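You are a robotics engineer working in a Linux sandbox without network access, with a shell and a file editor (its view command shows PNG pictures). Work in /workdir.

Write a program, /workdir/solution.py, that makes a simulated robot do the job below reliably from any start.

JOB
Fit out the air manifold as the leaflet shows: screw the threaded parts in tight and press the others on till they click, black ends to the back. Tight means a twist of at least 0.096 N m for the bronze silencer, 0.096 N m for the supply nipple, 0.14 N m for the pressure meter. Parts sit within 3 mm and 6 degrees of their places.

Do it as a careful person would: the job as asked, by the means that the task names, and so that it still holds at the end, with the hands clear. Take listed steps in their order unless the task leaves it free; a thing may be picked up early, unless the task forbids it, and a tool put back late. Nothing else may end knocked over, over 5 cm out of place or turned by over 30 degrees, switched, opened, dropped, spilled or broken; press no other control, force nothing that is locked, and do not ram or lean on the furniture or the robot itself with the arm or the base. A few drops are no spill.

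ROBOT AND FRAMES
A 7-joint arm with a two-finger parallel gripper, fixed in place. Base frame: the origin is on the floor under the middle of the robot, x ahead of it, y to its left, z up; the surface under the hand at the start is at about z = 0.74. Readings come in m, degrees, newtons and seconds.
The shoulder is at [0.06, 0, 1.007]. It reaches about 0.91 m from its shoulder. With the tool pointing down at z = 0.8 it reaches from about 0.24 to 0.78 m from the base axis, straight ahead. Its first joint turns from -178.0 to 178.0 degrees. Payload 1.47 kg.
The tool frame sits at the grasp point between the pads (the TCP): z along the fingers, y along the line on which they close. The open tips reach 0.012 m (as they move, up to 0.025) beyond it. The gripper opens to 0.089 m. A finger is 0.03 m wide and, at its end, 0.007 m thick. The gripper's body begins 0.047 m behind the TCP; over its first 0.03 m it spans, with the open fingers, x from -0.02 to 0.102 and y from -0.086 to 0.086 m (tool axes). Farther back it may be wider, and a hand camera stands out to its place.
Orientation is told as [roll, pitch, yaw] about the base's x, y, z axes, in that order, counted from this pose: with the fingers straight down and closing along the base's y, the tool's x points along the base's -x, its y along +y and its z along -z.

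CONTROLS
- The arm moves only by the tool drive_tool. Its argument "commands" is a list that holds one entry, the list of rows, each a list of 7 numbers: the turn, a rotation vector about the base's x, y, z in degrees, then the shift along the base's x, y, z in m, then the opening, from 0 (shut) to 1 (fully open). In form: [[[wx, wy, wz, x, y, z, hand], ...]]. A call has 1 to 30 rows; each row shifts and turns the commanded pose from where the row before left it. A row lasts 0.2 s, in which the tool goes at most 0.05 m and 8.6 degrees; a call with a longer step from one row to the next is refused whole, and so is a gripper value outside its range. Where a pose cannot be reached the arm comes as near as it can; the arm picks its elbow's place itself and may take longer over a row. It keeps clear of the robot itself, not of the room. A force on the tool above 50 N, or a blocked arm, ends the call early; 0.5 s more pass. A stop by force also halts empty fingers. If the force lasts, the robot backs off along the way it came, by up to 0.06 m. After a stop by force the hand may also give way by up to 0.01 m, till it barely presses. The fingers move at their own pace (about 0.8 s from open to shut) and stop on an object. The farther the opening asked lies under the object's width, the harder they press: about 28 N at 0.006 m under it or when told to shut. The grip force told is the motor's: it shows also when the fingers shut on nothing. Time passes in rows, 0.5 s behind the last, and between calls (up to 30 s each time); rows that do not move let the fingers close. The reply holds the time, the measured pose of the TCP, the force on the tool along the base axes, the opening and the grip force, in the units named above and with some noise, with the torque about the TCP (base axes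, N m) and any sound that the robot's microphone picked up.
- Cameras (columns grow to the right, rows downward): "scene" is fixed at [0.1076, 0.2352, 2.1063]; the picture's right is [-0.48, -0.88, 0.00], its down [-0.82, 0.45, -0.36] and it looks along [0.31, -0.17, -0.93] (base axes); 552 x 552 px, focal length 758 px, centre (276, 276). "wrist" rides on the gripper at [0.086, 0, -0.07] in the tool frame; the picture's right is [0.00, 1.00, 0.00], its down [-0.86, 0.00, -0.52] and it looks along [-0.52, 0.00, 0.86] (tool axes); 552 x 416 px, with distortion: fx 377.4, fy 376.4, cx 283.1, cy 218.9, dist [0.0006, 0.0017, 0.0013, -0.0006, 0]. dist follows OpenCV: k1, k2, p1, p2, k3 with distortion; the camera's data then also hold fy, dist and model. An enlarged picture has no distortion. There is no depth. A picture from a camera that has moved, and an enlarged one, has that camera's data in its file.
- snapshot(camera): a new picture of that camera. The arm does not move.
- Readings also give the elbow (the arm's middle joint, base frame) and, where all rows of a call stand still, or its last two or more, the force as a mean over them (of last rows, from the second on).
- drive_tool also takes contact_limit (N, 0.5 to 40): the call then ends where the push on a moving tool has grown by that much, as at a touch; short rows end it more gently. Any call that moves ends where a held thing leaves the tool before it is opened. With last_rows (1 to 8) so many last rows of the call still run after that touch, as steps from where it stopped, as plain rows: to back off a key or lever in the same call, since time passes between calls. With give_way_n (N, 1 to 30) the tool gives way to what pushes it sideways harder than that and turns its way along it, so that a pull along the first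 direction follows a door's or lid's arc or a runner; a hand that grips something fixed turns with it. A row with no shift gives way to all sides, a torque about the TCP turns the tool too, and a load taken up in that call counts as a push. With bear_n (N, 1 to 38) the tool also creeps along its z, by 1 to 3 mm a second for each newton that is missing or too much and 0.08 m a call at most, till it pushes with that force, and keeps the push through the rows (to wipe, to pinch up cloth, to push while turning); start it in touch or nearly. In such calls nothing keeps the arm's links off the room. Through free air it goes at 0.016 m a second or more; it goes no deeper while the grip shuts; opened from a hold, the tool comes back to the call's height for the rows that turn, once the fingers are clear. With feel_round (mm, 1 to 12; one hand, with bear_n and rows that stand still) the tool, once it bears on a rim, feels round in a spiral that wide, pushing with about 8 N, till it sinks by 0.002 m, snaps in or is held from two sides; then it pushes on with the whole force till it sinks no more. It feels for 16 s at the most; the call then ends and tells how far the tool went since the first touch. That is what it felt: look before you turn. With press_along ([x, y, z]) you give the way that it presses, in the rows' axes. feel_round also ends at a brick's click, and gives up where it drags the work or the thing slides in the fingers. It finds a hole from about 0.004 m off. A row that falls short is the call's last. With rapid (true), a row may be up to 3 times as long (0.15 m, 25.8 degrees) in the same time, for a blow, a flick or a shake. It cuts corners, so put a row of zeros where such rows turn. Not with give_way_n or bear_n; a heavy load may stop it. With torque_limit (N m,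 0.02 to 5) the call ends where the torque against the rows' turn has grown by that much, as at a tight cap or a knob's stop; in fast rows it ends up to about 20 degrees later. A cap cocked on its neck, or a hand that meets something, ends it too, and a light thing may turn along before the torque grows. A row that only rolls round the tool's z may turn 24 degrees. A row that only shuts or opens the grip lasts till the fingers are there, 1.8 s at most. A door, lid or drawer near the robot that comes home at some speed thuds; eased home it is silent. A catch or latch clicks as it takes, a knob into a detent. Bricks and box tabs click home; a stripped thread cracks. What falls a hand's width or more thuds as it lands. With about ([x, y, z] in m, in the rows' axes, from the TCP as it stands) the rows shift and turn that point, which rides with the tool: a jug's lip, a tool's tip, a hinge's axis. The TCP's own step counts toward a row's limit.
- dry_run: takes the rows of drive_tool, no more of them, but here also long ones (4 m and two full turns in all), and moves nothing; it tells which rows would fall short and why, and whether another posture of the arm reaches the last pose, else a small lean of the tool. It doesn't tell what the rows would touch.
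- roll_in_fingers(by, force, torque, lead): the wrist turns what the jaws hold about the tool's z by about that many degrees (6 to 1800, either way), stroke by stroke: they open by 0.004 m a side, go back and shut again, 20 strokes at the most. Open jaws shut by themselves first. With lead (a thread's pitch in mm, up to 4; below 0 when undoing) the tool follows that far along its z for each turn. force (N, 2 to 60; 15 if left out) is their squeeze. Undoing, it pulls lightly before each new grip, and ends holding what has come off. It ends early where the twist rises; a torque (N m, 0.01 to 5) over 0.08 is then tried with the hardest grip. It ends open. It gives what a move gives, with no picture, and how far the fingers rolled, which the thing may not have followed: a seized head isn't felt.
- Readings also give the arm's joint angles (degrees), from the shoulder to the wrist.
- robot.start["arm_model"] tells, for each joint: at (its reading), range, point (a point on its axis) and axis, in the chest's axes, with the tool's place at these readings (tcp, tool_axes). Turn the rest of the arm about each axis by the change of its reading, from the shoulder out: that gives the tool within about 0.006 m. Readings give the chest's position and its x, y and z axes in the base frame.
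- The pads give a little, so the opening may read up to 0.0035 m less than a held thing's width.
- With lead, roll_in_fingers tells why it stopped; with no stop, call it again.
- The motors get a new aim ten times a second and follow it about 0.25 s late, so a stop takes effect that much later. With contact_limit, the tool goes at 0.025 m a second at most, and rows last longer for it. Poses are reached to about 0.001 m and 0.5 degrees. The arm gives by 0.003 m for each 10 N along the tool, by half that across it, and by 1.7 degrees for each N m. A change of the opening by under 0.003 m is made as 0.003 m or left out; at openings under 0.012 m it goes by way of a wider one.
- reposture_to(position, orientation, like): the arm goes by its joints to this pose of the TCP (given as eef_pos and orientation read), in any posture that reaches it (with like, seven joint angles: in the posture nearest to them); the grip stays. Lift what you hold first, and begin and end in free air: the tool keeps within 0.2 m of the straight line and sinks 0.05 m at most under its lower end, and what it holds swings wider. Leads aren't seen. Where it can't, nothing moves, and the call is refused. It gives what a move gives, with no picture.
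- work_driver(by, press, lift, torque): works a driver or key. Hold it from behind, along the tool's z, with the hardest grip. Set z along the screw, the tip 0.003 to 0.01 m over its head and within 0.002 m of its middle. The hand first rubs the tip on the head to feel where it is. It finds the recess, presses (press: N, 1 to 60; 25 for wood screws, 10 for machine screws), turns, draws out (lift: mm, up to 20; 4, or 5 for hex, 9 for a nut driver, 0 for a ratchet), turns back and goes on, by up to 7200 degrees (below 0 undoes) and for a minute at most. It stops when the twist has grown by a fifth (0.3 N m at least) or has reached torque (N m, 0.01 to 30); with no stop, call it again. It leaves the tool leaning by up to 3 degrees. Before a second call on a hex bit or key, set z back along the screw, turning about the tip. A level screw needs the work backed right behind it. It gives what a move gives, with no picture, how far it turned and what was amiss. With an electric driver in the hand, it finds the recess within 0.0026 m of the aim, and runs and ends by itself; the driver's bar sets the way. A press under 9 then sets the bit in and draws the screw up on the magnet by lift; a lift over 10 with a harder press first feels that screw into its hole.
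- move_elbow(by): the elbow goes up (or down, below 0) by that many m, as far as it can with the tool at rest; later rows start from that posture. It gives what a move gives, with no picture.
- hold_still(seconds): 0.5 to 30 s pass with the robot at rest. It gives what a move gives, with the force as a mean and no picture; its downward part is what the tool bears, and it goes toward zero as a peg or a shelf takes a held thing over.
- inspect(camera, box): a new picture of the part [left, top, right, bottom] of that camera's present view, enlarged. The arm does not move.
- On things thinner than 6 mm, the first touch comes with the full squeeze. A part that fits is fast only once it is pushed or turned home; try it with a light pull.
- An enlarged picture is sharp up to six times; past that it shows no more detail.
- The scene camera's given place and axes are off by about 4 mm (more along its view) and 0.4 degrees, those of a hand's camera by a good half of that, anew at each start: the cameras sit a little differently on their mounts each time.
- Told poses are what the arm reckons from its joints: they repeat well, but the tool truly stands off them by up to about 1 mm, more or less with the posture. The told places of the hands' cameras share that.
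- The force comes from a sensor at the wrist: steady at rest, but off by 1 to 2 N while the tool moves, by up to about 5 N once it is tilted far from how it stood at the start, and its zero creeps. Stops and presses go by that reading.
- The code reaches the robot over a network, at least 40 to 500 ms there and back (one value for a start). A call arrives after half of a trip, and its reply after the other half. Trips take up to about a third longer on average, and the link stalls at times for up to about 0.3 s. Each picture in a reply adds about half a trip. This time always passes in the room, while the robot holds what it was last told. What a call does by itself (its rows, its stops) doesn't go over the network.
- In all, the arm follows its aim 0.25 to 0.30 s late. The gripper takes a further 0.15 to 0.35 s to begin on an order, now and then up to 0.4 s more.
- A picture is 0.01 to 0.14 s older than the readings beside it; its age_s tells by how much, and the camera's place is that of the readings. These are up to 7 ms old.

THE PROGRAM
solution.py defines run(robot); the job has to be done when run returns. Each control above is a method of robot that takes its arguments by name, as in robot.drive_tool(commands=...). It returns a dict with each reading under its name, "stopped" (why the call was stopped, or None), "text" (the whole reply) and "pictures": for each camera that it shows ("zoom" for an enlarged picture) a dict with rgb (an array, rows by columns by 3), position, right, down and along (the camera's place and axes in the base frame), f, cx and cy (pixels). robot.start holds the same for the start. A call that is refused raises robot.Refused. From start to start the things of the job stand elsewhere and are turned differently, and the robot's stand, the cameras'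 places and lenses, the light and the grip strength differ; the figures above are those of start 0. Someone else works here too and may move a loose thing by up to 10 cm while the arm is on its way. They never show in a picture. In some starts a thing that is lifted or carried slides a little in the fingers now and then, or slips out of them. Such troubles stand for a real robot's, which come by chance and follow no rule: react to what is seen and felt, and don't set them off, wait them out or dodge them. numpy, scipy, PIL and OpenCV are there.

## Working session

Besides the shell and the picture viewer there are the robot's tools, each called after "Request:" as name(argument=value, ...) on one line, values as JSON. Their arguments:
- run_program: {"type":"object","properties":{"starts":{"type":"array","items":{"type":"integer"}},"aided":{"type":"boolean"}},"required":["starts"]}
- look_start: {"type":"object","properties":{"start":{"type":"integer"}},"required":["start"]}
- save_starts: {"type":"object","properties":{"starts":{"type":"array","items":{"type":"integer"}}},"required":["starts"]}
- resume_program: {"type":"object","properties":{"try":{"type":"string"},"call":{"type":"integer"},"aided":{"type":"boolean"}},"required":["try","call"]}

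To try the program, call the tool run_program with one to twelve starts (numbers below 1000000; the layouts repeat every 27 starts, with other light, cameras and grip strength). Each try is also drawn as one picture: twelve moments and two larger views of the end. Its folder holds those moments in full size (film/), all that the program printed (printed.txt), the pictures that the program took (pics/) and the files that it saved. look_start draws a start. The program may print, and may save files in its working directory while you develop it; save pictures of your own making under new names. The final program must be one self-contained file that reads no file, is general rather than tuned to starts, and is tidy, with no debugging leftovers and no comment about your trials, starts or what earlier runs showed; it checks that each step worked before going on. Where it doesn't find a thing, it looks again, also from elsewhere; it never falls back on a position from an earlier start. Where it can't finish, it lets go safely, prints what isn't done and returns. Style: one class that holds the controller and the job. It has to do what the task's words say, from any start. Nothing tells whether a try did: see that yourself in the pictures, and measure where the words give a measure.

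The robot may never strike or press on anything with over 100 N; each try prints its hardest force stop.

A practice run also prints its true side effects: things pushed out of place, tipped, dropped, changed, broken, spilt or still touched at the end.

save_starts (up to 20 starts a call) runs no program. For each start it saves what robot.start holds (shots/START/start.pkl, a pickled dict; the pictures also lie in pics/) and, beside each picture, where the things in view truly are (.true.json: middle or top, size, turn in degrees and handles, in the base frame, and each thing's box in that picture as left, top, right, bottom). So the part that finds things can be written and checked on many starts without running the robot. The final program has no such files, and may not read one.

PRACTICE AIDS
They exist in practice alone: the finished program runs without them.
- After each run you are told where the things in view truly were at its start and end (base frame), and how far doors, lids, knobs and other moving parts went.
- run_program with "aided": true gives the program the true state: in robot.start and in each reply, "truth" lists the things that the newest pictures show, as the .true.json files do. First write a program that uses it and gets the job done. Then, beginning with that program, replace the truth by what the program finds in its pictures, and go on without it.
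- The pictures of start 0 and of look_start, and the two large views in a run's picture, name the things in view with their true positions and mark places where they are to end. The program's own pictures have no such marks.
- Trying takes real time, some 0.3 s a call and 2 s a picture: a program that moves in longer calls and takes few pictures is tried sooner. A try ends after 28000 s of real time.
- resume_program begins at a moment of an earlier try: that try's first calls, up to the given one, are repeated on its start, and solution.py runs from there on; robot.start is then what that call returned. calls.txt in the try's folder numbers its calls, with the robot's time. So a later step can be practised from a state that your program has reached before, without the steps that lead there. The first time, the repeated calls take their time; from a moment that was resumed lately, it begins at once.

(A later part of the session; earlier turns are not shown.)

```bash
cd /workdir; cat dev/src/b_models.py dev/src/d_plan.py
```

```text
from a_geom import *
#---


# ---------------------------------------------------------------- what things look like (sizes in mm)

def turned(colour, diameters, heights, x=0, y=0, sides=20):
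    """A convex piece round an upright axis; the diameters are taken over its corners."""
    diameters, heights = np.broadcast_arrays(diameters, heights)
    turns = np.arange(sides) * 2 * np.pi / sides
    circle = np.stack([np.cos(turns), np.sin(turns), 0 * turns], axis=1) / 2
    mean = np.average(diameters[1:] + diameters[:-1], weights=np.diff(heights)) / 2
    return Record(colour=colour, rings=np.array([circle * d + [x, y, z] for d, z in zip(diameters, heights)]) * MM,
                  solid=rod(mean * np.cos(np.pi / sides / 2), heights[0], heights[-1], x, y))


def slab(colour, x0, x1, y0, y1, z0, z1):
    rings = np.array([[[x0, y0, z], [x1, y0, z], [x1, y1, z], [x0, y1, z]] for z in (z0, z1)]) * MM
    return Record(colour=colour, rings=rings, solid=box(x0, x1, y0, y1, z0, z1))


def hole(diameter, x, y, z=0):
    return turned('shade', diameter, (z - 0.05, z + 0.05), x, y, sides=16)


def model(spacing, *pieces):
    """Points along the edges of convex pieces, each with its direction and the two faces that meet there."""
    samples = []
    for number, piece in enumerate(pieces):
        rings, onward = piece.rings, np.roll(piece.rings, -1, axis=1)
        sides = unit(np.cross(unit(onward - rings)[1:], unit(np.diff(rings, axis=0))))
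        up = np.broadcast_to(Z, sides[:1].shape)
        for edges in ((rings, onward, np.concatenate([-up, sides]), np.concatenate([sides, up])),
                      (rings[:-1], rings[1:], sides, np.roll(sides, 1, axis=1))):
            for a, b, face, other in zip(*(part.reshape(-1, 3) for part in edges)):
                length = np.linalg.norm(b - a)
                count = int(length / (spacing * MM) + 1) * (length > 0.4 * MM)
                samples += [[*(a + (b - a) * (k + 0.5) / count), *unit(b - a), *face, *other, length / count, number]
                            for k in range(count)]
    samples = np.array(samples)
    corners = np.concatenate([piece.rings.reshape(-1, 3) for piece in pieces])
    numbers = samples[:, 13].astype(int)
    creased = np.array([piece.colour in ('metal', 'grey') and piece.rings.shape[1] <= 6 for piece in pieces])
    return Record(points=samples[:, :3], tangents=samples[:, 3:6], faces=samples[:, 6:12].reshape(-1, 2, 3),
                  lengths=samples[:, 12], piece=numbers, creased=creased[numbers], corners=corners,
                  colours=np.array([piece.colour for piece in pieces]), solids=joined(p.solid for p in pieces),
                  middle=(corners.min(axis=0) + corners.max(axis=0)) / 2, size=np.ptp(corners, axis=0).max())


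STATIONS = {'red': 63, 'green': 21, 'blue': -21, 'white': -63}
THREADED_HOLES = {'meter': [(-30, 122)], 'silencer': [(37, -110), (-37, -110)], 'nipple': [(0, -141)]}
CAP_STEM = (34, 120)
WIDE_HOLES = [(27, 74), (27, 28), (27, -14), (27, -70)]
NARROW_HOLES = [(-27, 72), (-27, 26), (-27, -20), (-27, -66)]

MANIFOLD = model(
    7, slab('white', -55, 55, -86, 86, -32, 0), slab('metal', -55, 55, -158, -86, -32, 0),
    slab('metal', -55, 55, 86, 152, -32, 0), slab('metal', -62, 62, -181, 175, -36, -32),
    turned('metal', 10, (0, 12), *CAP_STEM, sides=12),
    *[slab(colour, -23, -15, y - 13, y + 13, 0, 0.05) for colour, y in STATIONS.items() if colour != 'white'],
    *[turned('brass', d, (0, 5.5), x, y, sides=12) for y in STATIONS.values() for d, x in ((8.1, 2), (5.1, 38))],
    *[hole(10.4, -38, y) for y in STATIONS.values()],
    *[hole(12.2, x, y) for holes in THREADED_HOLES.values() for x, y in holes])
HOLDER = model(7, slab('white', -50, 50, -96, 96, -18, 0), *[hole(12.9, x, y) for x, y in WIDE_HOLES],
               *[hole(11, x, y) for x, y in NARROW_HOLES])
LEAFLET = model(15, slab('white', 0, 3, -210, 210, 0, 305))


def thread(colour):
    return turned(colour, (10, 11.5, 11.5), (-9, -8, 0), sides=16)


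def valve_model(colour):
    return model(3.5, slab(colour, -31, 31, -12, 12, 0, 29.9), slab('black', 5.5, 30, -10.7, 10.7, 29.9, 47.6),
                 slab('white', -20.1, 20.1, 12, 12.1, 13.4, 24.6), slab('white', -20.1, 20.1, -12.1, -12, 13.4, 24.6),
                 turned('yellow', 6, (29.9, 32), x=-19.7, sides=8), turned('metal', 8, (47.6, 50), x=18, sides=8))


MODELS = dict(
    meter=model(3, turned('black', (37, 40, 40, 37), (9, 10.5, 27.6, 29.1), sides=28),
                turned('white', 35.7, (29.1, 29.2), sides=28), turned('brass', 15, (0, 9), sides=12), thread('brass')),
    silencer=model(2, turned('brass', 22, (0, 11.5), sides=6), turned('brass', (17.4, 13.6, 10.6), (11.5, 34.2, 35.7)),
                   thread('brass')),
    nipple=model(2, turned('metal', 22, (0, 12), sides=6), turned('metal', 12.5, (12, 21), sides=16),
                 turned('metal', 9.2, (21, 26), sides=16), turned('metal', (11, 11, 9), (26, 33.7, 34.7), sides=16),
                 thread('metal')),
    cap=model(3, turned('orange', (29.8, 29.8, 26.4), (0, 21.8, 24), sides=24), hole(11, 0, 0)),
    red=valve_model('red'), green=valve_model('green'), blue=valve_model('blue'),
    blank=model(3, slab('grey', -31, 31, -12, 12, 0, 17.9), slab('black', 16, 28, -10, 10, 17.9, 18),
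                hole(8.6, -18, 0), hole(5.6, 18, 0)),
    fitting=model(2, turned('black', (14, 15.9, 15.9, 14), (0, 1, 15.4, 16.4)), turned('blue', 14, (16.4, 21)),
                  turned('metal', (8.5, 10.1, 10.1), (-9.4, -8.2, 0), sides=16)),
    stopper=model(2, turned('yellow', (13.6, 16, 16, 13.6), (0, 1.2, 16.6, 17.8)),
                  turned('yellow', (7, 10, 10), (-10.2, -8.7, 0), sides=16)))


# ---------------------------------------------------------------- how the parts lie, are held and are fitted

def grip(axis, width, *spans):
    """A way to close the fingers on a part: along that axis, or across a round one, with points for the pads to cover."""
    lines = [np.linspace(low, high, 1 if low == high else 5 if axis is not None else 8) for low, high in spans]
    points = np.array(np.meshgrid(*lines)).reshape(3, -1).T * MM
    return Record(axis=axis, width=width * MM, points=points, centre=points.mean(axis=0))


def kind(name, patch, rests, grips, stem=0, torque=None):
    """A kind of part. `patch` is the colour to look out for, with its radius and its height on the part."""
    shape, (colour, radius, height) = MODELS[name], patch
    rests = raised(np.array(rests), -(np.array(rests)[:, 2, :3] @ shape.corners.T).min(axis=1))
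    return Record(name=name, shape=shape, colour=colour, radius=radius * MM, anchor=height * MM * Z, rests=rests,
                  grips=grips, round=grips[0].axis is None, stem=stem * MM, torque=torque)


def round_kind(name, patch, tilts, bands, top, stem=0, torque=None):
    """A round part; `bands` maps the diameters by which it can be held to the heights between which they lie."""
    middle = (top - stem) / 2
    grips = [grip(None, diameter, (0, 0), (0, 0), band) for diameter, band in bands.items()]
    grips.append(grip(Z, top + stem, (-3, 3), (-3, 3), (middle, middle)))
    return kind(name, patch, [turn(Y, tilt) @ turn(Z, 30) for tilt in tilts], grips, stem, torque)


def block_kind(name, patch, height, more_rests=()):
    rests = [turn(X, roll) for roll in (0, 90, -90, 180)] + [turn(Y, 90), turn(Y, -90), *more_rests]
    return kind(name, patch, rests, [grip(Y, 24, (-14, 14), (0, 0), (3, height - 3)),
                                     grip(X, 62, (0, 0), (-9, 9), (3, height - 3))])


KINDS = {part.name: part for part in (
    *[block_kind(colour, (colour, 9, 16), 30, [turn(Y, -25) @ turn(X, 180)]) for colour in ('red', 'green', 'blue')],
    round_kind('cap', ('orange', 9, 12), (0, 90, 180), {30: (2, 22)}, 24),
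    round_kind('silencer', ('brass', 6, 13), (97, 180), {22: (0.5, 11.5), 16: (18, 34)}, 36, stem=9, torque=0.096),
    round_kind('stopper', ('yellow', 5, 7), (90, 180), {16: (1, 17)}, 18, stem=10),
    round_kind('fitting', ('blue', 2.2, 18), (90, 180), {16: (1, 16)}, 21, stem=10),
    round_kind('meter', ('grey', 11, 19), (0, 53, 90, 180), {40: (10, 28)}, 29, stem=9, torque=0.14),
    block_kind('blank', ('white', 8, 9), 18),
    round_kind('nipple', ('grey', 4, 9), (90, 180), {22: (0.5, 11.5)}, 35, stem=9, torque=0.096))}

STEPS = [(name, *place) for name, places in THREADED_HOLES.items() for place in places] + [('cap', *CAP_STEM)] + [
    ('blank' if colour == 'white' else colour, 20, y) for colour, y in STATIONS.items()] + [
    ('stopper' if colour == 'white' else 'fitting', -38, y) for colour, y in STATIONS.items()]

MANIFOLD_SOLIDS = joined([box(-55, 55, -158, 152, -36, 0), box(-62, 62, -181, 175, -36, -32), rod(10, 0, 12, *CAP_STEM),
                          *[rod(10, -32, -29, x, y) for x in (-52, 52) for y in (-171, 165)],
                          box(-3, 41, -68, 68, 0, 7)])
HOLDER_SOLIDS = box(-50, 50, -96, 96, -18, 0)
LEAFLET_LEAN = turn(Y, 29)
LEAFLET_SOLIDS = joined([placed(LEAFLET_LEAN, box(-2, 20, -212, 212, 0, 307)), box(70, 200, -212, 212, 0, 110),
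                         box(130, 170, -212, 212, 0, 220)])
from c_vision import *
#---


# ---------------------------------------------------------------- choosing grasps and places

LEANS = np.array([0, 12, -12, 25, -25, 35, -35, 45, -45, 53, -53, 59, -59, 64, -64])
HOVER = 0.04
TIP_GAP = 1.3 * MM
PREFER = []  #D


def reach(arm, goals, near, seeds=3):
    """For each goal the easiest posture that reaches it, and how awkward that is; infinite where there is none."""
    index = arm.tree.query(pose_key(goals), seeds)[1]
    postures, reached = follow(arm, np.repeat(goals, seeds, axis=0), arm.postures[index.ravel()], 14, 8)
    costs = np.where(reached, strain(arm, postures) + 0.08 * np.abs(postures - near).sum(axis=1), np.inf)
    best = costs.reshape(-1, seeds).argmin(axis=1) + seeds * np.arange(len(goals))
    return postures[best], costs[best]


def hand_room(tools, opening, closed, level, obstacles):
    """The room that the hand leaves to the obstacles; the palm must also stay well off the bench."""
    bench = box(0, 2000, -2000, 2000, 0, level / MM)
    palm = clearance(placed(tools, PALM), joined([obstacles, bench])) - 4 * MM
    return np.minimum(palm, clearance(placed(tools, finger_solids(opening, closed)), obstacles, 0.006))


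def arm_room(arm, postures, level, obstacles):
    return clearance(link_solids(arm, postures), joined([obstacles, box(250, 2000, -2000, 2000, 0, level / MM)]))


def hand_axes(grip, frame):
    """The ways to turn the hand so that it closes on a part by this grip and comes from above, more or less."""
    if grip.axis is None:
        lying = abs(frame[2, 2]) < 0.97
        first = unit(np.cross(frame[:3, 2], Z if lying else X))
        closings = turn(frame[:3, 2], np.arange(0, 360, 180 if lying else 15))[:, :3, :3] @ first
    else:
        closings = np.outer([1, -1], frame[:3, :3] @ grip.axis)
    closings = closings[np.abs(closings[:, 2]) < 0.65]
    down = axes_along(closings * closings[:, 2:] - Z, closings)
    return (down[:, None] @ turn(Y, LEANS)[:, :3, :3]).reshape(-1, 3, 3)


def tops_for(kind, purpose):
    """The directions in a part that may point up once it is put down for that purpose."""
    if purpose != 'lay':
        return Z[None]
    if not kind.round:
        return np.array([Y, -Y])
    return turn(Z, np.arange(0, 360, 5))[:, :3, :3] @ turn(Y, -97 if kind.name == 'silencer' else -90)[:3, 2]


def top_in_hand(kind, purpose, axes):
    """For hands turned so on the part, the part's direction that ends on top, and whether the hand can do that."""
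    tops = tops_for(kind, purpose)
    steep = -axes[:, :, 2] @ tops.T
    top = tops[(steep - 3 * np.abs(axes[:, :, 1] @ tops.T)).argmax(axis=1)]
    steep, level = -np.sum(axes[:, :, 2] * top, axis=1), np.abs(np.sum(axes[:, :, 1] * top, axis=1))
    return top, (steep > (0.997 if purpose == 'fit' else 0.38)) & (level < 0.2)


def grasp_places(kind, grip, frame, axes, purpose, floor):
    """Where the fingers may sit for each turn of the hand: the TCP, a cost and the turn's number.

    The pads should cover much of the grip, and the fingertips must clear the ground both here and at the goal."""
    local = frame[:3, :3].T @ axes
    top = top_in_hand(kind, purpose, local)[0]
    sideways = np.arange(-14, 15, 2) if purpose != 'fit' else np.array([0] if kind.round else [0, -3, 3])
    aside, bite = (values[None] * MM for values in np.meshgrid(sideways, np.arange(-6, 22, 0.5), indexing='ij'))
    across, along = (((grip.points - grip.centre) @ local[..., None, k])[:, None, None, :, 0] for k in (0, 2))
    depth = np.minimum(14 * MM - np.abs(across - aside[..., None]), 15 * MM - np.abs(bite[..., None] - along - 16 * MM))
    cover = ramp(depth, 0, 2 * MM).mean(axis=-1)

    def lowest_tip(up):
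        x, y, z = (up[:, None] @ local)[:, 0].T[..., None, None]
        return (up @ grip.centre)[:, None, None] + aside * x + bite * z - 15 * MM * abs(x) - (grip.width / 2 + 0.01) * abs(y)

    here = frame[2, 3] + lowest_tip(np.tile(frame[2, :3], (len(axes), 1))) - floor
    there = lowest_tip(top) - ((top @ kind.shape.corners.T).min(axis=1)[:, None, None] if purpose == 'lay' else 0)
    least = 2.5 * MM if purpose == 'fit' else -5 * MM if purpose == 'stand' and kind.stem else TIP_GAP
    costs = (6 * (0.8 - cover).clip(0) + 150 * (TIP_GAP - there).clip(0) + 100 * (3 * MM - here).clip(0)
             + np.abs(aside) * (150 if purpose == 'fit' else 20) + 10 * np.abs(bite - 8 * MM))
    costs[(cover < 0.27) | (there < least)] = np.inf
    options = []
    for step in (0, 4 * MM, 8 * MM):
        allowed = np.where(here > TIP_GAP + step, costs, np.inf)
        turn_, column = np.nonzero(np.isfinite(allowed.min(axis=2)))
        options.append(np.stack([turn_, column, allowed.argmin(axis=2)[turn_, column]], axis=1))
    turn_, column, row = np.unique(np.concatenate(options), axis=0).T
    places = (carry(frame, grip.centre) + axes[turn_, :, 0] * aside[0, column, row, None]
              + axes[turn_, :, 2] * (bite[0, column, row, None] - tip_reach(grip.width)))
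    return places, costs[turn_, column, row], turn_


def grasps(arm, near, kind, frame, purpose, floor, level, obstacles):
    """The ways to take a part for a purpose ('fit', 'stand' or 'lay'), the best first."""
    found = []
    solids = placed(frame, kind.shape.solids)
    for grip in kind.grips[:1 if purpose == 'fit' and kind.round else None]:
        wider = (2 * solids[1][:, 3] > grip.width + 2 * MM) & (grip.axis is None)
        axes = hand_axes(grip, frame)
        axes = axes[top_in_hand(kind, purpose, frame[:3, :3].T @ axes)[1]]
        if not len(axes):
            continue
        tools = pose(carry(frame, grip.centre) - 0.017 * axes[:, :, 2], axes)
        postures, awkward = reach(arm, raised(tools, HOVER), near)
        fine = np.isfinite(awkward) & follow(arm, tools, postures, 4)[1] & (arm_room(arm, postures, level + HOVER, obstacles) > 0)
        if not fine.any():
            continue
        places, costs, number = grasp_places(kind, grip, frame, axes[fine], purpose, floor)
        costs += awkward[fine][number] + 1.5 * (kind.round and grip.axis is not None)
        if purpose == 'stand' and PREFER: costs += PREFER[0](grip, angle((frame[:3, :3].T @ axes[fine][number])[:, :, 2], -Z))  #D
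        order = np.argsort(costs)[:700]
        tools, costs, number = pose(places[order], axes[fine][number[order]]), costs[order], number[order]
        for slack in (12 * MM, 6 * MM):
            room = hand_room(tools, grip.width + slack, grip.width, level, obstacles)
            free = (room > 1.2 * MM) & (clearance(placed(tools, PALM), solids) > 5 * MM)
            free &= clearance(placed(tools, finger_solids(grip.width)), (solids[0][wider], solids[1][wider])) > MM
            total = costs + 200 * (4 * MM - room).clip(0) + 60 * (12 * MM - slack)
            for k in (min(np.flatnonzero(free & (number == n)), key=total.__getitem__) for n in set(number[free])):
                found.append(Record(hand=inverse(frame) @ tools[k], width=grip.width, opening=grip.width + slack,
                                    posture=postures[fine][number[k]], cost=total[k]))
    return sorted(found, key=lambda grasp: grasp.cost)


def goals_at(kind, purpose, hand, sites):
    """The poses in which a part, held so, could be left at the sites, and the sites' numbers."""
    top, possible = top_in_hand(kind, purpose, hand[None, :3, :3])
    rest = np.eye(4)
    if purpose == 'lay':
        rest = inverse(pose(axes=axes_along(top[0], np.cross(top[0], Z))))
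        rest = pose(-np.append(carry(rest, kind.shape.middle)[:2], carry(rest, kind.shape.corners)[:, 2].min())) @ rest
    yaws = [0] if purpose == 'fit' and not kind.round else np.arange(0, 360, 15 if len(sites) < 5 else 30)
    goals = (sites[:, None] @ turn(Z, yaws) @ rest).reshape(-1, 4, 4)
    return goals, np.repeat(np.arange(len(sites)), len(yaws))


def placings(arm, near, kind, purpose, hand, width, sites, level, obstacles):
    """The ways to put down a part that is held so at one of the sites, the best first."""
    goals, site = goals_at(kind, purpose, hand, sites)
    tools = goals @ hand
    tip = tip_reach(width)
    corners = np.array([[x, y, tip, 1] for x in (-0.0155, 0.0155) for y in (-width / 2 - 0.01, width / 2 + 0.01)])
    early = (sites[site, 2, 3] + 1.3 * MM - (tools[:, 2] @ corners.T).min(axis=1)).clip(0)
    room = hand_room(raised(tools, early + (3 * MM if purpose != 'fit' else 0)), width + 6 * MM, None, level, obstacles)
    free = np.flatnonzero(room > 1.0 * MM)
    if not len(free):
        return []
    postures, costs = reach(arm, raised(tools[free], 0.025), near, 2)
    costs[~follow(arm, tools[free], postures, 4)[1] | (arm_room(arm, postures, level + 0.025, obstacles) < 0)] = np.inf
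    costs += 150 * (4 * MM - room[free]).clip(0) + 0.05 * site[free]
    if purpose == 'lay':
        costs += 0.03 * (angle(-goals[free, :3, 2], goals[free, :3, 3] * [1, 1, 0]) - 30).clip(0)
    return [Record(frame=goals[free[k]], site=site[free[k]], posture=postures[k], cost=costs[k], early=early[free[k]])
            for k in np.argsort(costs) if np.isfinite(costs[k])]


def free_spots(level, bench, obstacles, near):
    """Places on the bench within easy reach and with room all round, the handiest first."""
    grid = np.array([[x, y, level] for x in np.arange(0.36, 0.66, 0.04) for y in np.arange(-0.52, 0.53, 0.04)])
    grid = grid[[0.42 < np.hypot(x, y) < 0.66 and inside(bench, (x, y)) > 0.14 for x, y, _ in grid]]
    frames = pose(grid)
    room = clearance(placed(frames, rod(2, 0, 60)), obstacles, 0.11)
    inward = pose(grid - 0.13 * unit(grid * [1, 1, 0]))
    costs = (30 * (0.11 - room) + 8 * (0.08 - clearance(placed(inward, rod(2, 0, 60)), obstacles, 0.08))
             + np.linalg.norm(grid - near, axis=1) + 3 * np.abs(np.hypot(grid[:, 0], grid[:, 1]) - 0.52))
    chosen = []
    for k in np.argsort(costs):
        if room[k] > 0.045 and all(np.linalg.norm(grid[k] - grid[other]) > 0.07 for other in chosen):
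            chosen.append(k)
    return frames[chosen[:6]]
```

```bash
cd /workdir; cat dev/src/e_job.py
```

```text
from d_plan import *
import time, pickle  #D
#---


# ---------------------------------------------------------------- the job

SURVEY = [(0.45, -0.36), (0.7, -0.36), (0.68, 0), (0.45, 0), (0.45, 0.36), (0.7, 0.36)]
THREAD_PITCH = 1.5


class ManifoldJob:
    """Drives the robot through the leaflet's steps. A RuntimeError is a setback after which the step is tried anew."""

    def __init__(self, robot):
        self.robot, self.arm, self.lens = robot, arm_from(robot.start), robot.start['pictures']['wrist']
        self.note(robot.start)
        self.aim, self.opening, self.held = self.tool, FULL_OPENING, None
        self.gains, self.mount, self.level = np.ones(3), np.eye(4), 0.74
        self.fixtures, self.loose, self.fitted = NOTHING, [], []
        self.manifold = self.holder = self.bench = None

    def trace(self, *words):  #D
        print(f"{self.reply['t']:7.1f}", *[np.round(w, 2).tolist() if isinstance(w, (np.ndarray, float)) else w for w in words])  #D

    def keep(self, tag, view, *items):  #D
        pass  #D

    # ------------------------------------------------------------ moving

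    def note(self, reply):
        axes = Rotation.from_euler('xyz', reply['orientation'], degrees=True).as_matrix() @ FINGERS_DOWN
        self.reply, self.tool = reply, pose(reply['eef_pos'], axes)
        self.posture, self.width = np.radians(reply['joint angles']), reply['grip_width']
        known = ('t:', 'eef_pos', 'orientation', 'contact_force', 'ft_torque', 'grip_width', 'gripper_force', 'joint angles', 'elbow', 'chest', 'joints allow', 'mean force')  #D
        extra = [line for line in reply['text'].split('\n') if not line.startswith(known) and 'as much as was asked' not in line]  #D
        if extra and reply['t'] > 0: self.trace('   >>', extra, 'F', reply['contact_force'], 'w', reply['grip_width'], 'z', reply['eef_pos'][2])  #D

    def drive(self, *goals, stride=0.025, **options):
        """Moves straight from goal to goal. Returns whether the move was stopped."""
        rows, start, hand = [], self.aim, self.opening / FULL_OPENING
        for goal in goals:
            shift, twist = goal[:3, 3] - start[:3, 3], turn_between(start, goal)
            count = int(max(np.linalg.norm(shift) / stride, np.linalg.norm(twist) / 6)) + 1
            rows += [[*twist / count, *shift / count, hand]] * count + [[0] * 6 + [hand]]
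            start = goal
        self.note(self.robot.drive_tool(commands=[np.array(rows).tolist()], **options))
        if self.reply['stopped']:
            way = unit(goal[:3, 3] - self.aim[:3, 3])
            goal = pose(way * (way @ (self.tool[:3, 3] - goal[:3, 3]))) @ goal
        self.aim = goal
        return bool(self.reply['stopped'])

    def set_fingers(self, opening):
        self.opening = min(opening, FULL_OPENING)
        self.note(self.robot.drive_tool(commands=[[[0] * 6 + [float(self.opening / FULL_OPENING)]]]))

    def settle(self, goal):
        """Comes to rest at a pose. The joints stick a little, so it comes from one side each time and corrects its aim."""
        run_up, aim = pose(3 * MM * unit(np.cross(Z, goal[:3, 3])) + 5 * MM * Z), goal
        for _ in range(2):
            self.drive(run_up @ aim, aim)
            miss = ((goal - self.tool) @ [0, 0, 0.03, 1])[:3]
            if np.hypot(*miss[:2]) < 0.25 * MM:
                break
            aim = goal @ inverse(self.tool) @ aim
        self.trace('   settled', _ + 1, miss / MM, turn_between(self.tool, goal))  #D

    def obstacles(self, apart=None, margin=1.5 * MM):
        return joined([self.fixtures] + [placed(part.frame, part.kind.shape.solids) for part in self.fitted if part is not apart]
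                      + [placed(part.frame, part.kind.shape.solids, margin) for part in self.loose if part is not apart])

    def room(self, postures):
        """How far the arm, the hand and its load stay from all that is known, and from whatever may lie on the bench."""
        hand = [PALM, finger_solids(self.width)]
        if self.held:
            hand.append(placed(inverse(self.held.hand), self.held.kind.shape.solids))
        world = joined([self.obstacles(), box(250, 2000, -2000, 2000, 0, self.level / MM + 30)])
        return np.minimum(clearance(placed(forward(self.arm, postures)[0], joined(hand)), world, 0.03),
                          clearance(link_solids(self.arm, postures), world, 0.03))

    def route(self, posture):
        """Postures that lead to the given one with room to spare, over the lowest arch that does."""
        ends = np.array([self.posture, posture])
        tools, room = forward(self.arm, ends)[0], self.room(ends)
        arches = [(first, last) for first in (0, 0.04, 0.09, 0.16, 0.27) for last in (0, 0.04, 0.09, 0.16, 0.27)]
        for inward in (0.3, 1.2):
            for lifts in np.array(sorted(arches, key=sum)):
                tops = raised(tools, lifts)
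                tops[:, :2, 3] *= 1 - inward * lifts[:, None]
                corners = [ends[0], *follow(self.arm, tops, ends)[0][lifts > 0], ends[1]]
                path = np.concatenate([np.linspace(a, b, int(np.abs(a - b).max() / 0.06) + 6) for a, b in zip(corners, corners[1:])])
                distances = np.linalg.norm(forward(self.arm, path)[0][:, None, :3, 3] - tools[:, :3, 3], axis=2)
                if np.all(self.room(path) > np.minimum(0.025, (room + 0.3 * distances).min(axis=1)) - 2 * MM):
                    return corners
        raise RuntimeError('no free way for the arm')

    def travel(self, posture, goal):
        """Goes by the joints to a pose, in that posture."""
        corners = self.route(posture)
        stops = np.concatenate([np.linspace(a, b, int(np.abs(a - b)[:6].max() / 1.2) + 2)[1:] for a, b in zip(corners, corners[1:])])
        for stop, tool in zip(stops, [*forward(self.arm, stops)[0][:-1], goal]):
            orientation = Rotation.from_matrix(tool[:3, :3] @ FINGERS_DOWN).as_euler('xyz', degrees=True)
            self.note(self.robot.reposture_to(position=tool[:3, 3].tolist(), orientation=orientation.tolist(),
                                              like=np.degrees(stop).tolist()))
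            self.aim = self.tool if self.reply['stopped'] else tool
            if np.abs(self.posture - stop).max() > 0.2: self.trace('   POSTURE OFF', np.degrees(stop), np.degrees(self.posture - stop))  #D
            self.check_hold()
            if self.reply['stopped']:
                raise RuntimeError('the arm was stopped on its way')
        self.note(self.robot.hold_still(seconds=0.5))

    def check_hold(self):
        if self.held and self.width < self.held.width - 6 * MM:
            raise RuntimeError(f'the {self.held.kind.name} slipped out of the fingers')

    # ------------------------------------------------------------ looking

    def face(self, target, distance, tilts=(15, 30), away=None, above=0):
        """Points the wrist camera at a target, if possible from another side than `away`.

        The target shows `above` degrees over the picture's middle, where the fingers don't hide it."""
        tilt, side, roll = np.array(np.meshgrid(tilts, np.arange(0, 360, 45), np.arange(0, 360, 45))).reshape(3, -1)
        sights = pose(target) @ turn(Z, side) @ turn(Y, tilt) @ turn(Z, roll) @ pose(distance * Z, FINGERS_DOWN)
        goals = sights @ turn(X, -above) @ inverse(pose(CAMERA_PLACE, CAMERA_AXES))
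        postures, costs = reach(self.arm, goals, self.posture, 2)
        costs += 0.2 * np.abs(postures - self.posture).sum(axis=1) + 0.01 * tilt
        if away is not None:
            costs += 0.1 * (40 - angle(sights[:, :3, 2], away)).clip(0)
        costs += np.where(self.room(postures) < 0.02, np.inf, 0)
        costs += 5 * (first_hits(sights[:, :3, 3], np.tile(target + 0.02 * Z, (len(sights), 1)), self.fixtures).max(axis=1) > 0)
        best = costs.argmin()
        if np.isinf(costs[best]):
            raise RuntimeError('no place to look from')
        self.travel(postures[best], goals[best])
        return sights[best, :3, 2]

    def fingers(self):
        return placed(self.tool, finger_solids(self.width + 5 * MM * bool(self.held)), 2.5 * MM)

    def snapshot(self):
        return self.robot.snapshot(camera='wrist')['pictures']['wrist'], self.fingers()

    def views(self, shots):
        return [view_of(picture, self.gains, self.mount, hand) for picture, hand in shots]

    def close_up(self, point, radius):
        """An enlarged view of the room round a point."""
        local = carry(inverse(self.tool @ pose(CAMERA_PLACE, CAMERA_AXES) @ self.mount), point)
        centre = self.lens['f'] * local[:2] / local[2] + [self.lens['cx'], self.lens['cy']]
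        half, size = self.lens['f'] * radius / local[2], np.array(self.lens['rgb'].shape[1::-1])
        corners = np.append((centre - half).clip(0, size - 70), (centre + half).clip(70, size))
        picture = self.robot.inspect(camera='wrist', box=corners.astype(int).tolist())['pictures']['zoom']
        return view_of(picture, self.gains, self.mount, self.fingers())

    def shots_of(self, places, distance):
        shots = []
        for x, y in places:
            try:
                self.face(np.array([x, y, self.level]), distance, (0, 15, 30))
                shots.append(self.snapshot())
            except RuntimeError:
                continue
        return shots

    def survey(self):
        """Finds the leaflet, the manifold and the holder, corrects the camera's told place, and lists the parts."""
        scene = self.robot.start['pictures']['scene']
        scene = view_of(scene, mat_gains([scene]))
        leaflet = find_fixture(LEAFLET, [scene], raised(LEAFLET_LEAN, self.level), 'white', 0.09, LEAFLET.middle, 0.12)
        self.fixtures = placed(leaflet.frame @ inverse(LEAFLET_LEAN), LEAFLET_SOLIDS, 0.03)
        self.fixtures = joined([self.fixtures, box(250, 2000, -2000, 2000, 0, self.level / MM + 60)])
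        shots = self.shots_of(SURVEY, 0.42)
        self.gains = mat_gains([picture for picture, _ in shots])
        views = self.views(shots)
        manifold = find_fixture(MANIFOLD, views, pose((self.level + 0.036) * Z), 'green', 4 * MM, np.array([-19, 21, 0]) * MM, 0.01)
        holder = find_fixture(HOLDER, views, pose((self.level + 0.018) * Z), 'white', 35 * MM, np.zeros(3), 0.06)
        close = []
        for fixture in (manifold, holder):
            sight = None
            for _ in range(2):
                sight = self.face(fixture.frame[:3, 3], 0.27, away=sight)
                close.append(self.snapshot())
        manifold = fit(MANIFOLD, manifold.frame, self.views(shots + close), (3, 3, 3, 0.2, 0.2, 1), (3, 2, 1.2, 0.8, 0.8), calibrate=True)
        self.mount, self.manifold, self.level = manifold.mount, manifold.frame, manifold.frame[2, 3] - 0.036
        views = self.views(shots + close)
        holder = fit(HOLDER, holder.frame, views, (5, 5, 9, 0.2, 0.2, 1), (6, 3, 2, 1.2, 0.8))
        leaflet = fit(LEAFLET, leaflet.frame, views + [scene], (9, 9, 3, 0.3, 0.3, 3), (15, 9, 6, 4))
        self.holder, self.bench = holder.frame, bench_outline(views + [scene], self.level)
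        self.fixtures = joined([placed(self.manifold, MANIFOLD_SOLIDS), placed(self.holder, HOLDER_SOLIDS),
                                placed(leaflet.frame @ inverse(LEAFLET_LEAN), LEAFLET_SOLIDS, 6 * MM)])
        self.trace('fixtures', manifold.share, holder.share, leaflet.share, self.manifold[:3, 3] / MM, self.holder[:3, 3] / MM, 'mount', self.mount[:3, 3] / MM)  #D
        found = find_parts(KINDS.values(), views[:len(shots)], self.level, self.bench, self.fixtures)
        self.loose = [Record(kind=match.kind, frame=match.frame, floor=self.level, known=False)
                      for match in distinct(found, [name for name, _, _ in STEPS])]
        self.trace('found', len(self.loose))  #D

    def hunt(self, kind, near):
        """Searches for a part of that kind, first about the given point."""
        grid = np.array([(x, y) for x in (0.36, 0.54, 0.72) for y in np.arange(-0.6, 0.61, 0.2)])
        for place in [near[:2], *grid[np.argsort(np.linalg.norm(grid - near[:2], axis=1))]]:
            views = self.views(self.shots_of([place], 0.33))
            for match in distinct(find_parts([kind], views, self.level, self.bench, self.obstacles()), [kind.name] * 3):
                part = Record(kind=kind, frame=match.frame, floor=self.level, known=False)
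                self.loose.append(part)
                if self.study(part):
                    return part
        raise RuntimeError(f'no {kind.name} was found')

    def forget(self, part):
        self.loose = [other for other in self.loose if other is not part]

    def study(self, part):
        """Finds a part's pose anew in close views from two sides. A part that isn't there is struck off the list."""
        kind, shape, others = part.kind, part.kind.shape, self.obstacles(part, 0)
        middle, sight, views, frames = carry(part.frame, shape.middle), None, [], [part.frame]
        for _ in range(2):
            sight = self.face(middle, 0.21, (15, 30, 45), sight, above=9)
            views.append(self.close_up(middle, 0.6 * shape.size + 0.02))
            pixel = project(views[-1], carry(part.frame, kind.anchor))
            frames += [match.frame for match in match_part(kind, views[-1], pixel, part.floor, others)]
        resting = [fit(shape, frame, views, (3, 3, 0.7, 1, 1, 5), others=others) for frame in frames]
        leaning = [fit(shape, match.frame, views, (5, 5, 5, 15, 15, 10), (4, 3, 2, 1.2, 0.8), others=others) for match in resting]
        resting, leaning = (max(matches, key=lambda match: match.gain) for matches in (resting, leaning))
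        best = leaning if leaning.share > resting.share + 0.08 else resting
        self.trace('study', kind.name, 'shares', resting.share, leaning.share, 'tilt', angle(best.frame[:3, 2], Z), 'at', carry(best.frame, shape.middle) / MM, 'low', (carry(best.frame, shape.corners)[:, 2].min() - part.floor) / MM)  #D
        for view in views: self.keep('study', view, (shape, best.frame))  #D
        part.frame, part.known = best.frame, best.share > 0.45
        if not part.known:
            self.forget(part)
        return part.known

    def locate(self, kind):
        """A loose part of that kind whose pose is known."""
        near = self.tool[:3, 3]
        for part in sorted((part for part in self.loose if part.kind is kind), key=lambda part: not part.known):
            near = part.frame[:3, 3]
            if part.known or self.study(part):
                return part
            break
        return self.hunt(kind, near)

    # ------------------------------------------------------------ handling

    def sites(self, kind, purpose, seat, obstacles, near):
        if purpose == 'fit':
            return seat[None]
        if purpose == 'stand' and kind.stem:
            return self.holder @ pose(np.pad(WIDE_HOLES if kind.torque else NARROW_HOLES, ((0, 0), (0, 1))) * MM)
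        return free_spots(self.level, self.bench, obstacles, near)

    def best_placing(self, kind, purpose, hand, width, near, sites, obstacles):
        """Where to put down a part that is held so, with an eye on the grasp that has to follow."""
        options = placings(self.arm, near, kind, purpose, hand, width, sites, self.level, obstacles)[:10]
        for option in options if purpose != 'fit' else []:
            onward = grasps(self.arm, option.posture, kind, option.frame, 'stand' if purpose == 'lay' else 'fit',
                            sites[option.site, 2, 3], self.level, obstacles)
            option.cost += onward[0].cost if onward else 20
            if onward and purpose == 'stand':
                return option
        return min(options, key=lambda option: option.cost, default=None)

    def plan(self, part, seat, lays):
        """The next move for a part: fitting it if it stands, else standing it up, else laying it where that can be done."""
        kind, obstacles, best = part.kind, self.obstacles(part), None
        for purpose, charge in (('fit', 0), ('stand', 4), ('lay', 6 + 4 * lays)):
            options = grasps(self.arm, self.posture, kind, part.frame, purpose, part.floor, self.level, obstacles)
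            sites = self.sites(kind, purpose, seat, obstacles, part.frame[:3, 3]) if options else None
            tried = 0
            for grasp in options[:25]:
                if tried == (3 if purpose == 'fit' else 1) or best and charge + grasp.cost > best.cost:
                    break
                placing = self.best_placing(kind, purpose, grasp.hand, grasp.width, grasp.posture, sites, obstacles)
                if placing:
                    tried, cost = tried + 1, charge + grasp.cost + placing.cost
                    if not best or cost < best.cost:
                        best = Record(purpose=purpose, grasp=grasp, placing=placing, site=sites[placing.site], cost=cost)
        if not best:
            raise RuntimeError(f'no way to take the {kind.name}')
        self.trace('plan', kind.name, best.purpose, 'w', best.grasp.width / MM, 'theta', angle(best.grasp.hand[:3, 2], -Z), 'lean', angle((part.frame @ best.grasp.hand)[:3, 2], -Z), 'costs', best.grasp.cost, best.placing.cost, 'early', best.placing.early / MM)  #D
        return best

    def pick(self, part, grasp):
        """Takes a part and lifts it, after a last look from just above."""
        kind, shape = part.kind, part.kind.shape
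        part.known = False
        self.set_fingers(grasp.opening)
        self.travel(grasp.posture, raised(part.frame @ grasp.hand, HOVER))
        view = self.close_up(carry(part.frame, shape.middle), 0.6 * shape.size + 0.012)
        match = fit(shape, part.frame, [view], (2, 2, 0.4, 0.5, 0.5, 4), others=self.obstacles(part, 0))
        self.trace('   hover share', match.share, 'shift', (match.frame - part.frame)[:3, 3] / MM, turn_between(part.frame, match.frame))  #D
        self.keep('hover', view, (shape, match.frame))  #D
        if match.share < 0.42:
            raise RuntimeError(f'the {kind.name} is not where it was')
        goal = pose((match.frame @ grasp.hand)[:3, 3], (part.frame @ grasp.hand)[:3, :3]) if kind.round and abs(part.frame[2, 2]) > 0.97 else match.frame @ grasp.hand
        part.frame = match.frame
        self.drive(raised(goal, 0.032))
        if self.drive(goal, stride=0.005, contact_limit=6) and self.tool[2, 3] > goal[2, 3] + 2.5 * MM:
            raise RuntimeError('the hand met something on its way down')
        self.trace('   down', (self.tool - goal)[:3, 3] / MM, self.reply['stopped'], self.reply['contact_force'])  #D
        self.set_fingers(grasp.width - 12 * MM)
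        self.trace('   grip', self.width / MM, self.reply['contact_force'])  #D
        if not -5 * MM < self.width - grasp.width < 3 * MM:
            self.set_fingers(grasp.opening)
            raise RuntimeError(f'the fingers missed the {kind.name}')
        self.forget(part)
        self.held = Record(kind=kind, hand=inverse(part.frame) @ self.tool, width=self.width)
        self.drive(raised(self.aim, HOVER), stride=0.012)
        self.check_hold()

    def see_held(self, site, fixture):
        """Finds how the part sits in the fingers and, in the same picture, where the site lies."""
        held, shape = self.held, self.held.kind.shape
        frame = self.tool @ inverse(held.hand)
        view = self.close_up((carry(frame, shape.middle) + site[:3, 3]) / 2, 0.035 + 0.4 * shape.size)
        axes = self.tool[:3, :3]
        steady = fit(shape, frame, [view], (1, 1.5, 0.5, 3, 3, 5), axes=axes)
        slid = fit(shape, frame, [view], (6, 1.5, 6, 4, 20, 8), (8, 5, 3, 2, 1.2, 0.8), axes=axes)
        match = slid if slid.share > steady.share + 0.08 else steady
        change = inverse(self.tool) @ match.frame, inverse(held.hand)  #D
        self.trace('   held shares', steady.share, slid.share, 'shift', (change[0] - change[1])[:3, 3] / MM, 'turn', turn_between(*change[::-1]), 'slid-steady', axes.T @ (slid.frame - steady.frame)[:3, 3] / MM)  #D
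        held.hand, items = inverse(match.frame) @ self.tool, [(shape, match.frame)]
        if fixture:
            others = joined([placed(part.frame, part.kind.shape.solids, MM) for part in self.fitted + [Record(kind=held.kind, frame=match.frame)]])
            local = fit(*fixture, [view], (1.5, 1.5, 0.7, 0.1, 0.1, 0.3), (2, 1.2, 0.8), others=others)
            moved = local.frame @ inverse(fixture[1]) @ site
            self.trace('   site share', local.share, (moved - site)[:3, 3] / MM)  #D
            site, items = moved, items + [(fixture[0], local.frame)]
        self.keep('held', view, *items)  #D
        return site

    def aligned(self, kind, frame):
        """The tool's pose that puts the held part at that pose; a round part keeps the way it is turned."""
        now = self.tool @ inverse(self.held.hand)
        if kind.round and frame[2, 2] > 0.99:
            frame = pose(frame[:3, 3], axes_along(frame[:3, 2], now[:3, 1]))
        return frame @ self.held.hand

    def let_go(self, frame, floor, into):
        held, self.held = self.held, None
        self.set_fingers(self.width + 8 * MM)
        self.drive(raised(self.aim, HOVER), stride=0.012)
        into.append(Record(kind=held.kind, frame=frame, floor=floor, known=True))

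    def put_down(self, move):
        """Leaves the held part on the bench, or in a hole of the holder."""
        kind, placing = self.held.kind, move.placing
        in_holder = move.purpose == 'stand' and kind.stem > 0
        self.travel(placing.posture, raised(placing.frame @ self.held.hand, 0.028))
        site = self.see_held(move.site, (HOLDER, self.holder) if in_holder else None)
        frame = site @ inverse(move.site) @ placing.frame
        goal = self.aligned(kind, frame)
        if in_holder:
            self.settle(raised(goal, kind.stem + 4 * MM))
            stopped = self.drive(raised(self.aim, placing.early - kind.stem - 4 * MM), stride=0.002, contact_limit=3)
            self.trace('   hole', stopped, 'tip z', (self.tool - goal)[2, 3] / MM - kind.stem / MM, 'off', (self.tool - goal)[:2, 3] / MM, self.reply['contact_force'])  #D
            if self.tool[2, 3] - goal[2, 3] > kind.stem - 2 * MM:
                self.keep('miss', self.close_up(site[:3, 3], 0.03), (kind.shape, self.tool @ inverse(self.held.hand)), (HOLDER, site @ inverse(move.site) @ self.holder))  #D
                self.note(self.robot.drive_tool(commands=[[[0] * 7] * 3], bear_n=3, feel_round=3, press_along=[0, 0, -1]))
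                self.aim = self.tool
                self.trace('   felt', 'tip z', (self.tool - goal)[2, 3] / MM - kind.stem / MM, 'off', (self.tool - goal)[:2, 3] / MM, self.reply['contact_force'])  #D
        else:
            self.drive(raised(goal, 0.012))
            stopped = self.drive(raised(goal, -2 * MM), stride=0.002, contact_limit=3)
            self.trace('   bench', stopped, (self.tool - goal)[:3, 3] / MM, self.reply['contact_force'])  #D
        self.let_go(goal @ inverse(self.held.hand), site[2, 3], self.loose)

    def install(self, move):
        kind, placing = self.held.kind, move.placing
        start = {'cap': 12 * MM}.get(kind.name, kind.stem or 7 * MM)
        self.travel(placing.posture, raised(placing.frame @ self.held.hand, start + 0.02))
        site = self.see_held(move.site, (MANIFOLD, self.manifold))
        goal = self.aligned(kind, site)
        self.settle(raised(goal, start + 4 * MM))
        state = lambda: ('height', (self.tool - goal)[2, 3] / MM, 'off', (self.tool - goal)[:2, 3] / MM, self.reply['contact_force'], self.reply['ft_torque'], self.width / MM)  #D
        stopped = self.drive(raised(self.aim, -start - 5 * MM), stride=0.002, contact_limit=4)
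        self.trace('   touch', stopped, *state())  #D
        self.keep('touch', self.close_up(site[:3, 3], 0.04), (kind.shape, self.tool @ inverse(self.held.hand)))  #D
        if kind.torque:
            for _ in range(5):
                self.note(self.robot.roll_in_fingers(by=1800, lead=THREAD_PITCH, torque=1.5 * kind.torque))
                self.trace('   rolled', *state())  #D
                if self.reply['stopped']:
                    break
        else:
            self.note(self.robot.drive_tool(commands=[[[0] * 7] * 3], bear_n=32, feel_round=3))
            self.trace('   pressed', *state())  #D
        self.aim = self.tool
        self.let_go(site, site[2, 3], self.fitted)
        view = self.close_up(site[:3, 3], 0.05)  #D
        self.keep('done', view, (kind.shape, site))  #D

    # ------------------------------------------------------------ the steps

    def do_step(self, name, x, y):
        kind, seat, lays = KINDS[name], self.manifold @ pose([x * MM, y * MM, 0]), 0
        for _ in range(10):
            try:
                part = self.locate(kind)
                move = self.plan(part, seat, lays)
                self.pick(part, move.grasp)
                if move.purpose == 'fit':
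                    self.install(move)
                    return True
                lays += move.purpose == 'lay'
                self.put_down(move)
            except (RuntimeError, self.robot.Refused) as setback:
                print(f'{name}: {setback}')
                if self.held:
                    self.check_hold_or_drop()
                self.drive(raised(self.aim, HOVER))
        return False

    def check_hold_or_drop(self):
        self.held = None
        self.set_fingers(0.05)

    def run(self, steps=STEPS):
        self.survey()
        for step in steps:
            self.trace('=====', step, 'cpu', time.process_time())  #D
            if not self.do_step(*step):
                print(f'not done: the {step[0]}')


def run(robot):
    ManifoldJob(robot).run()
```

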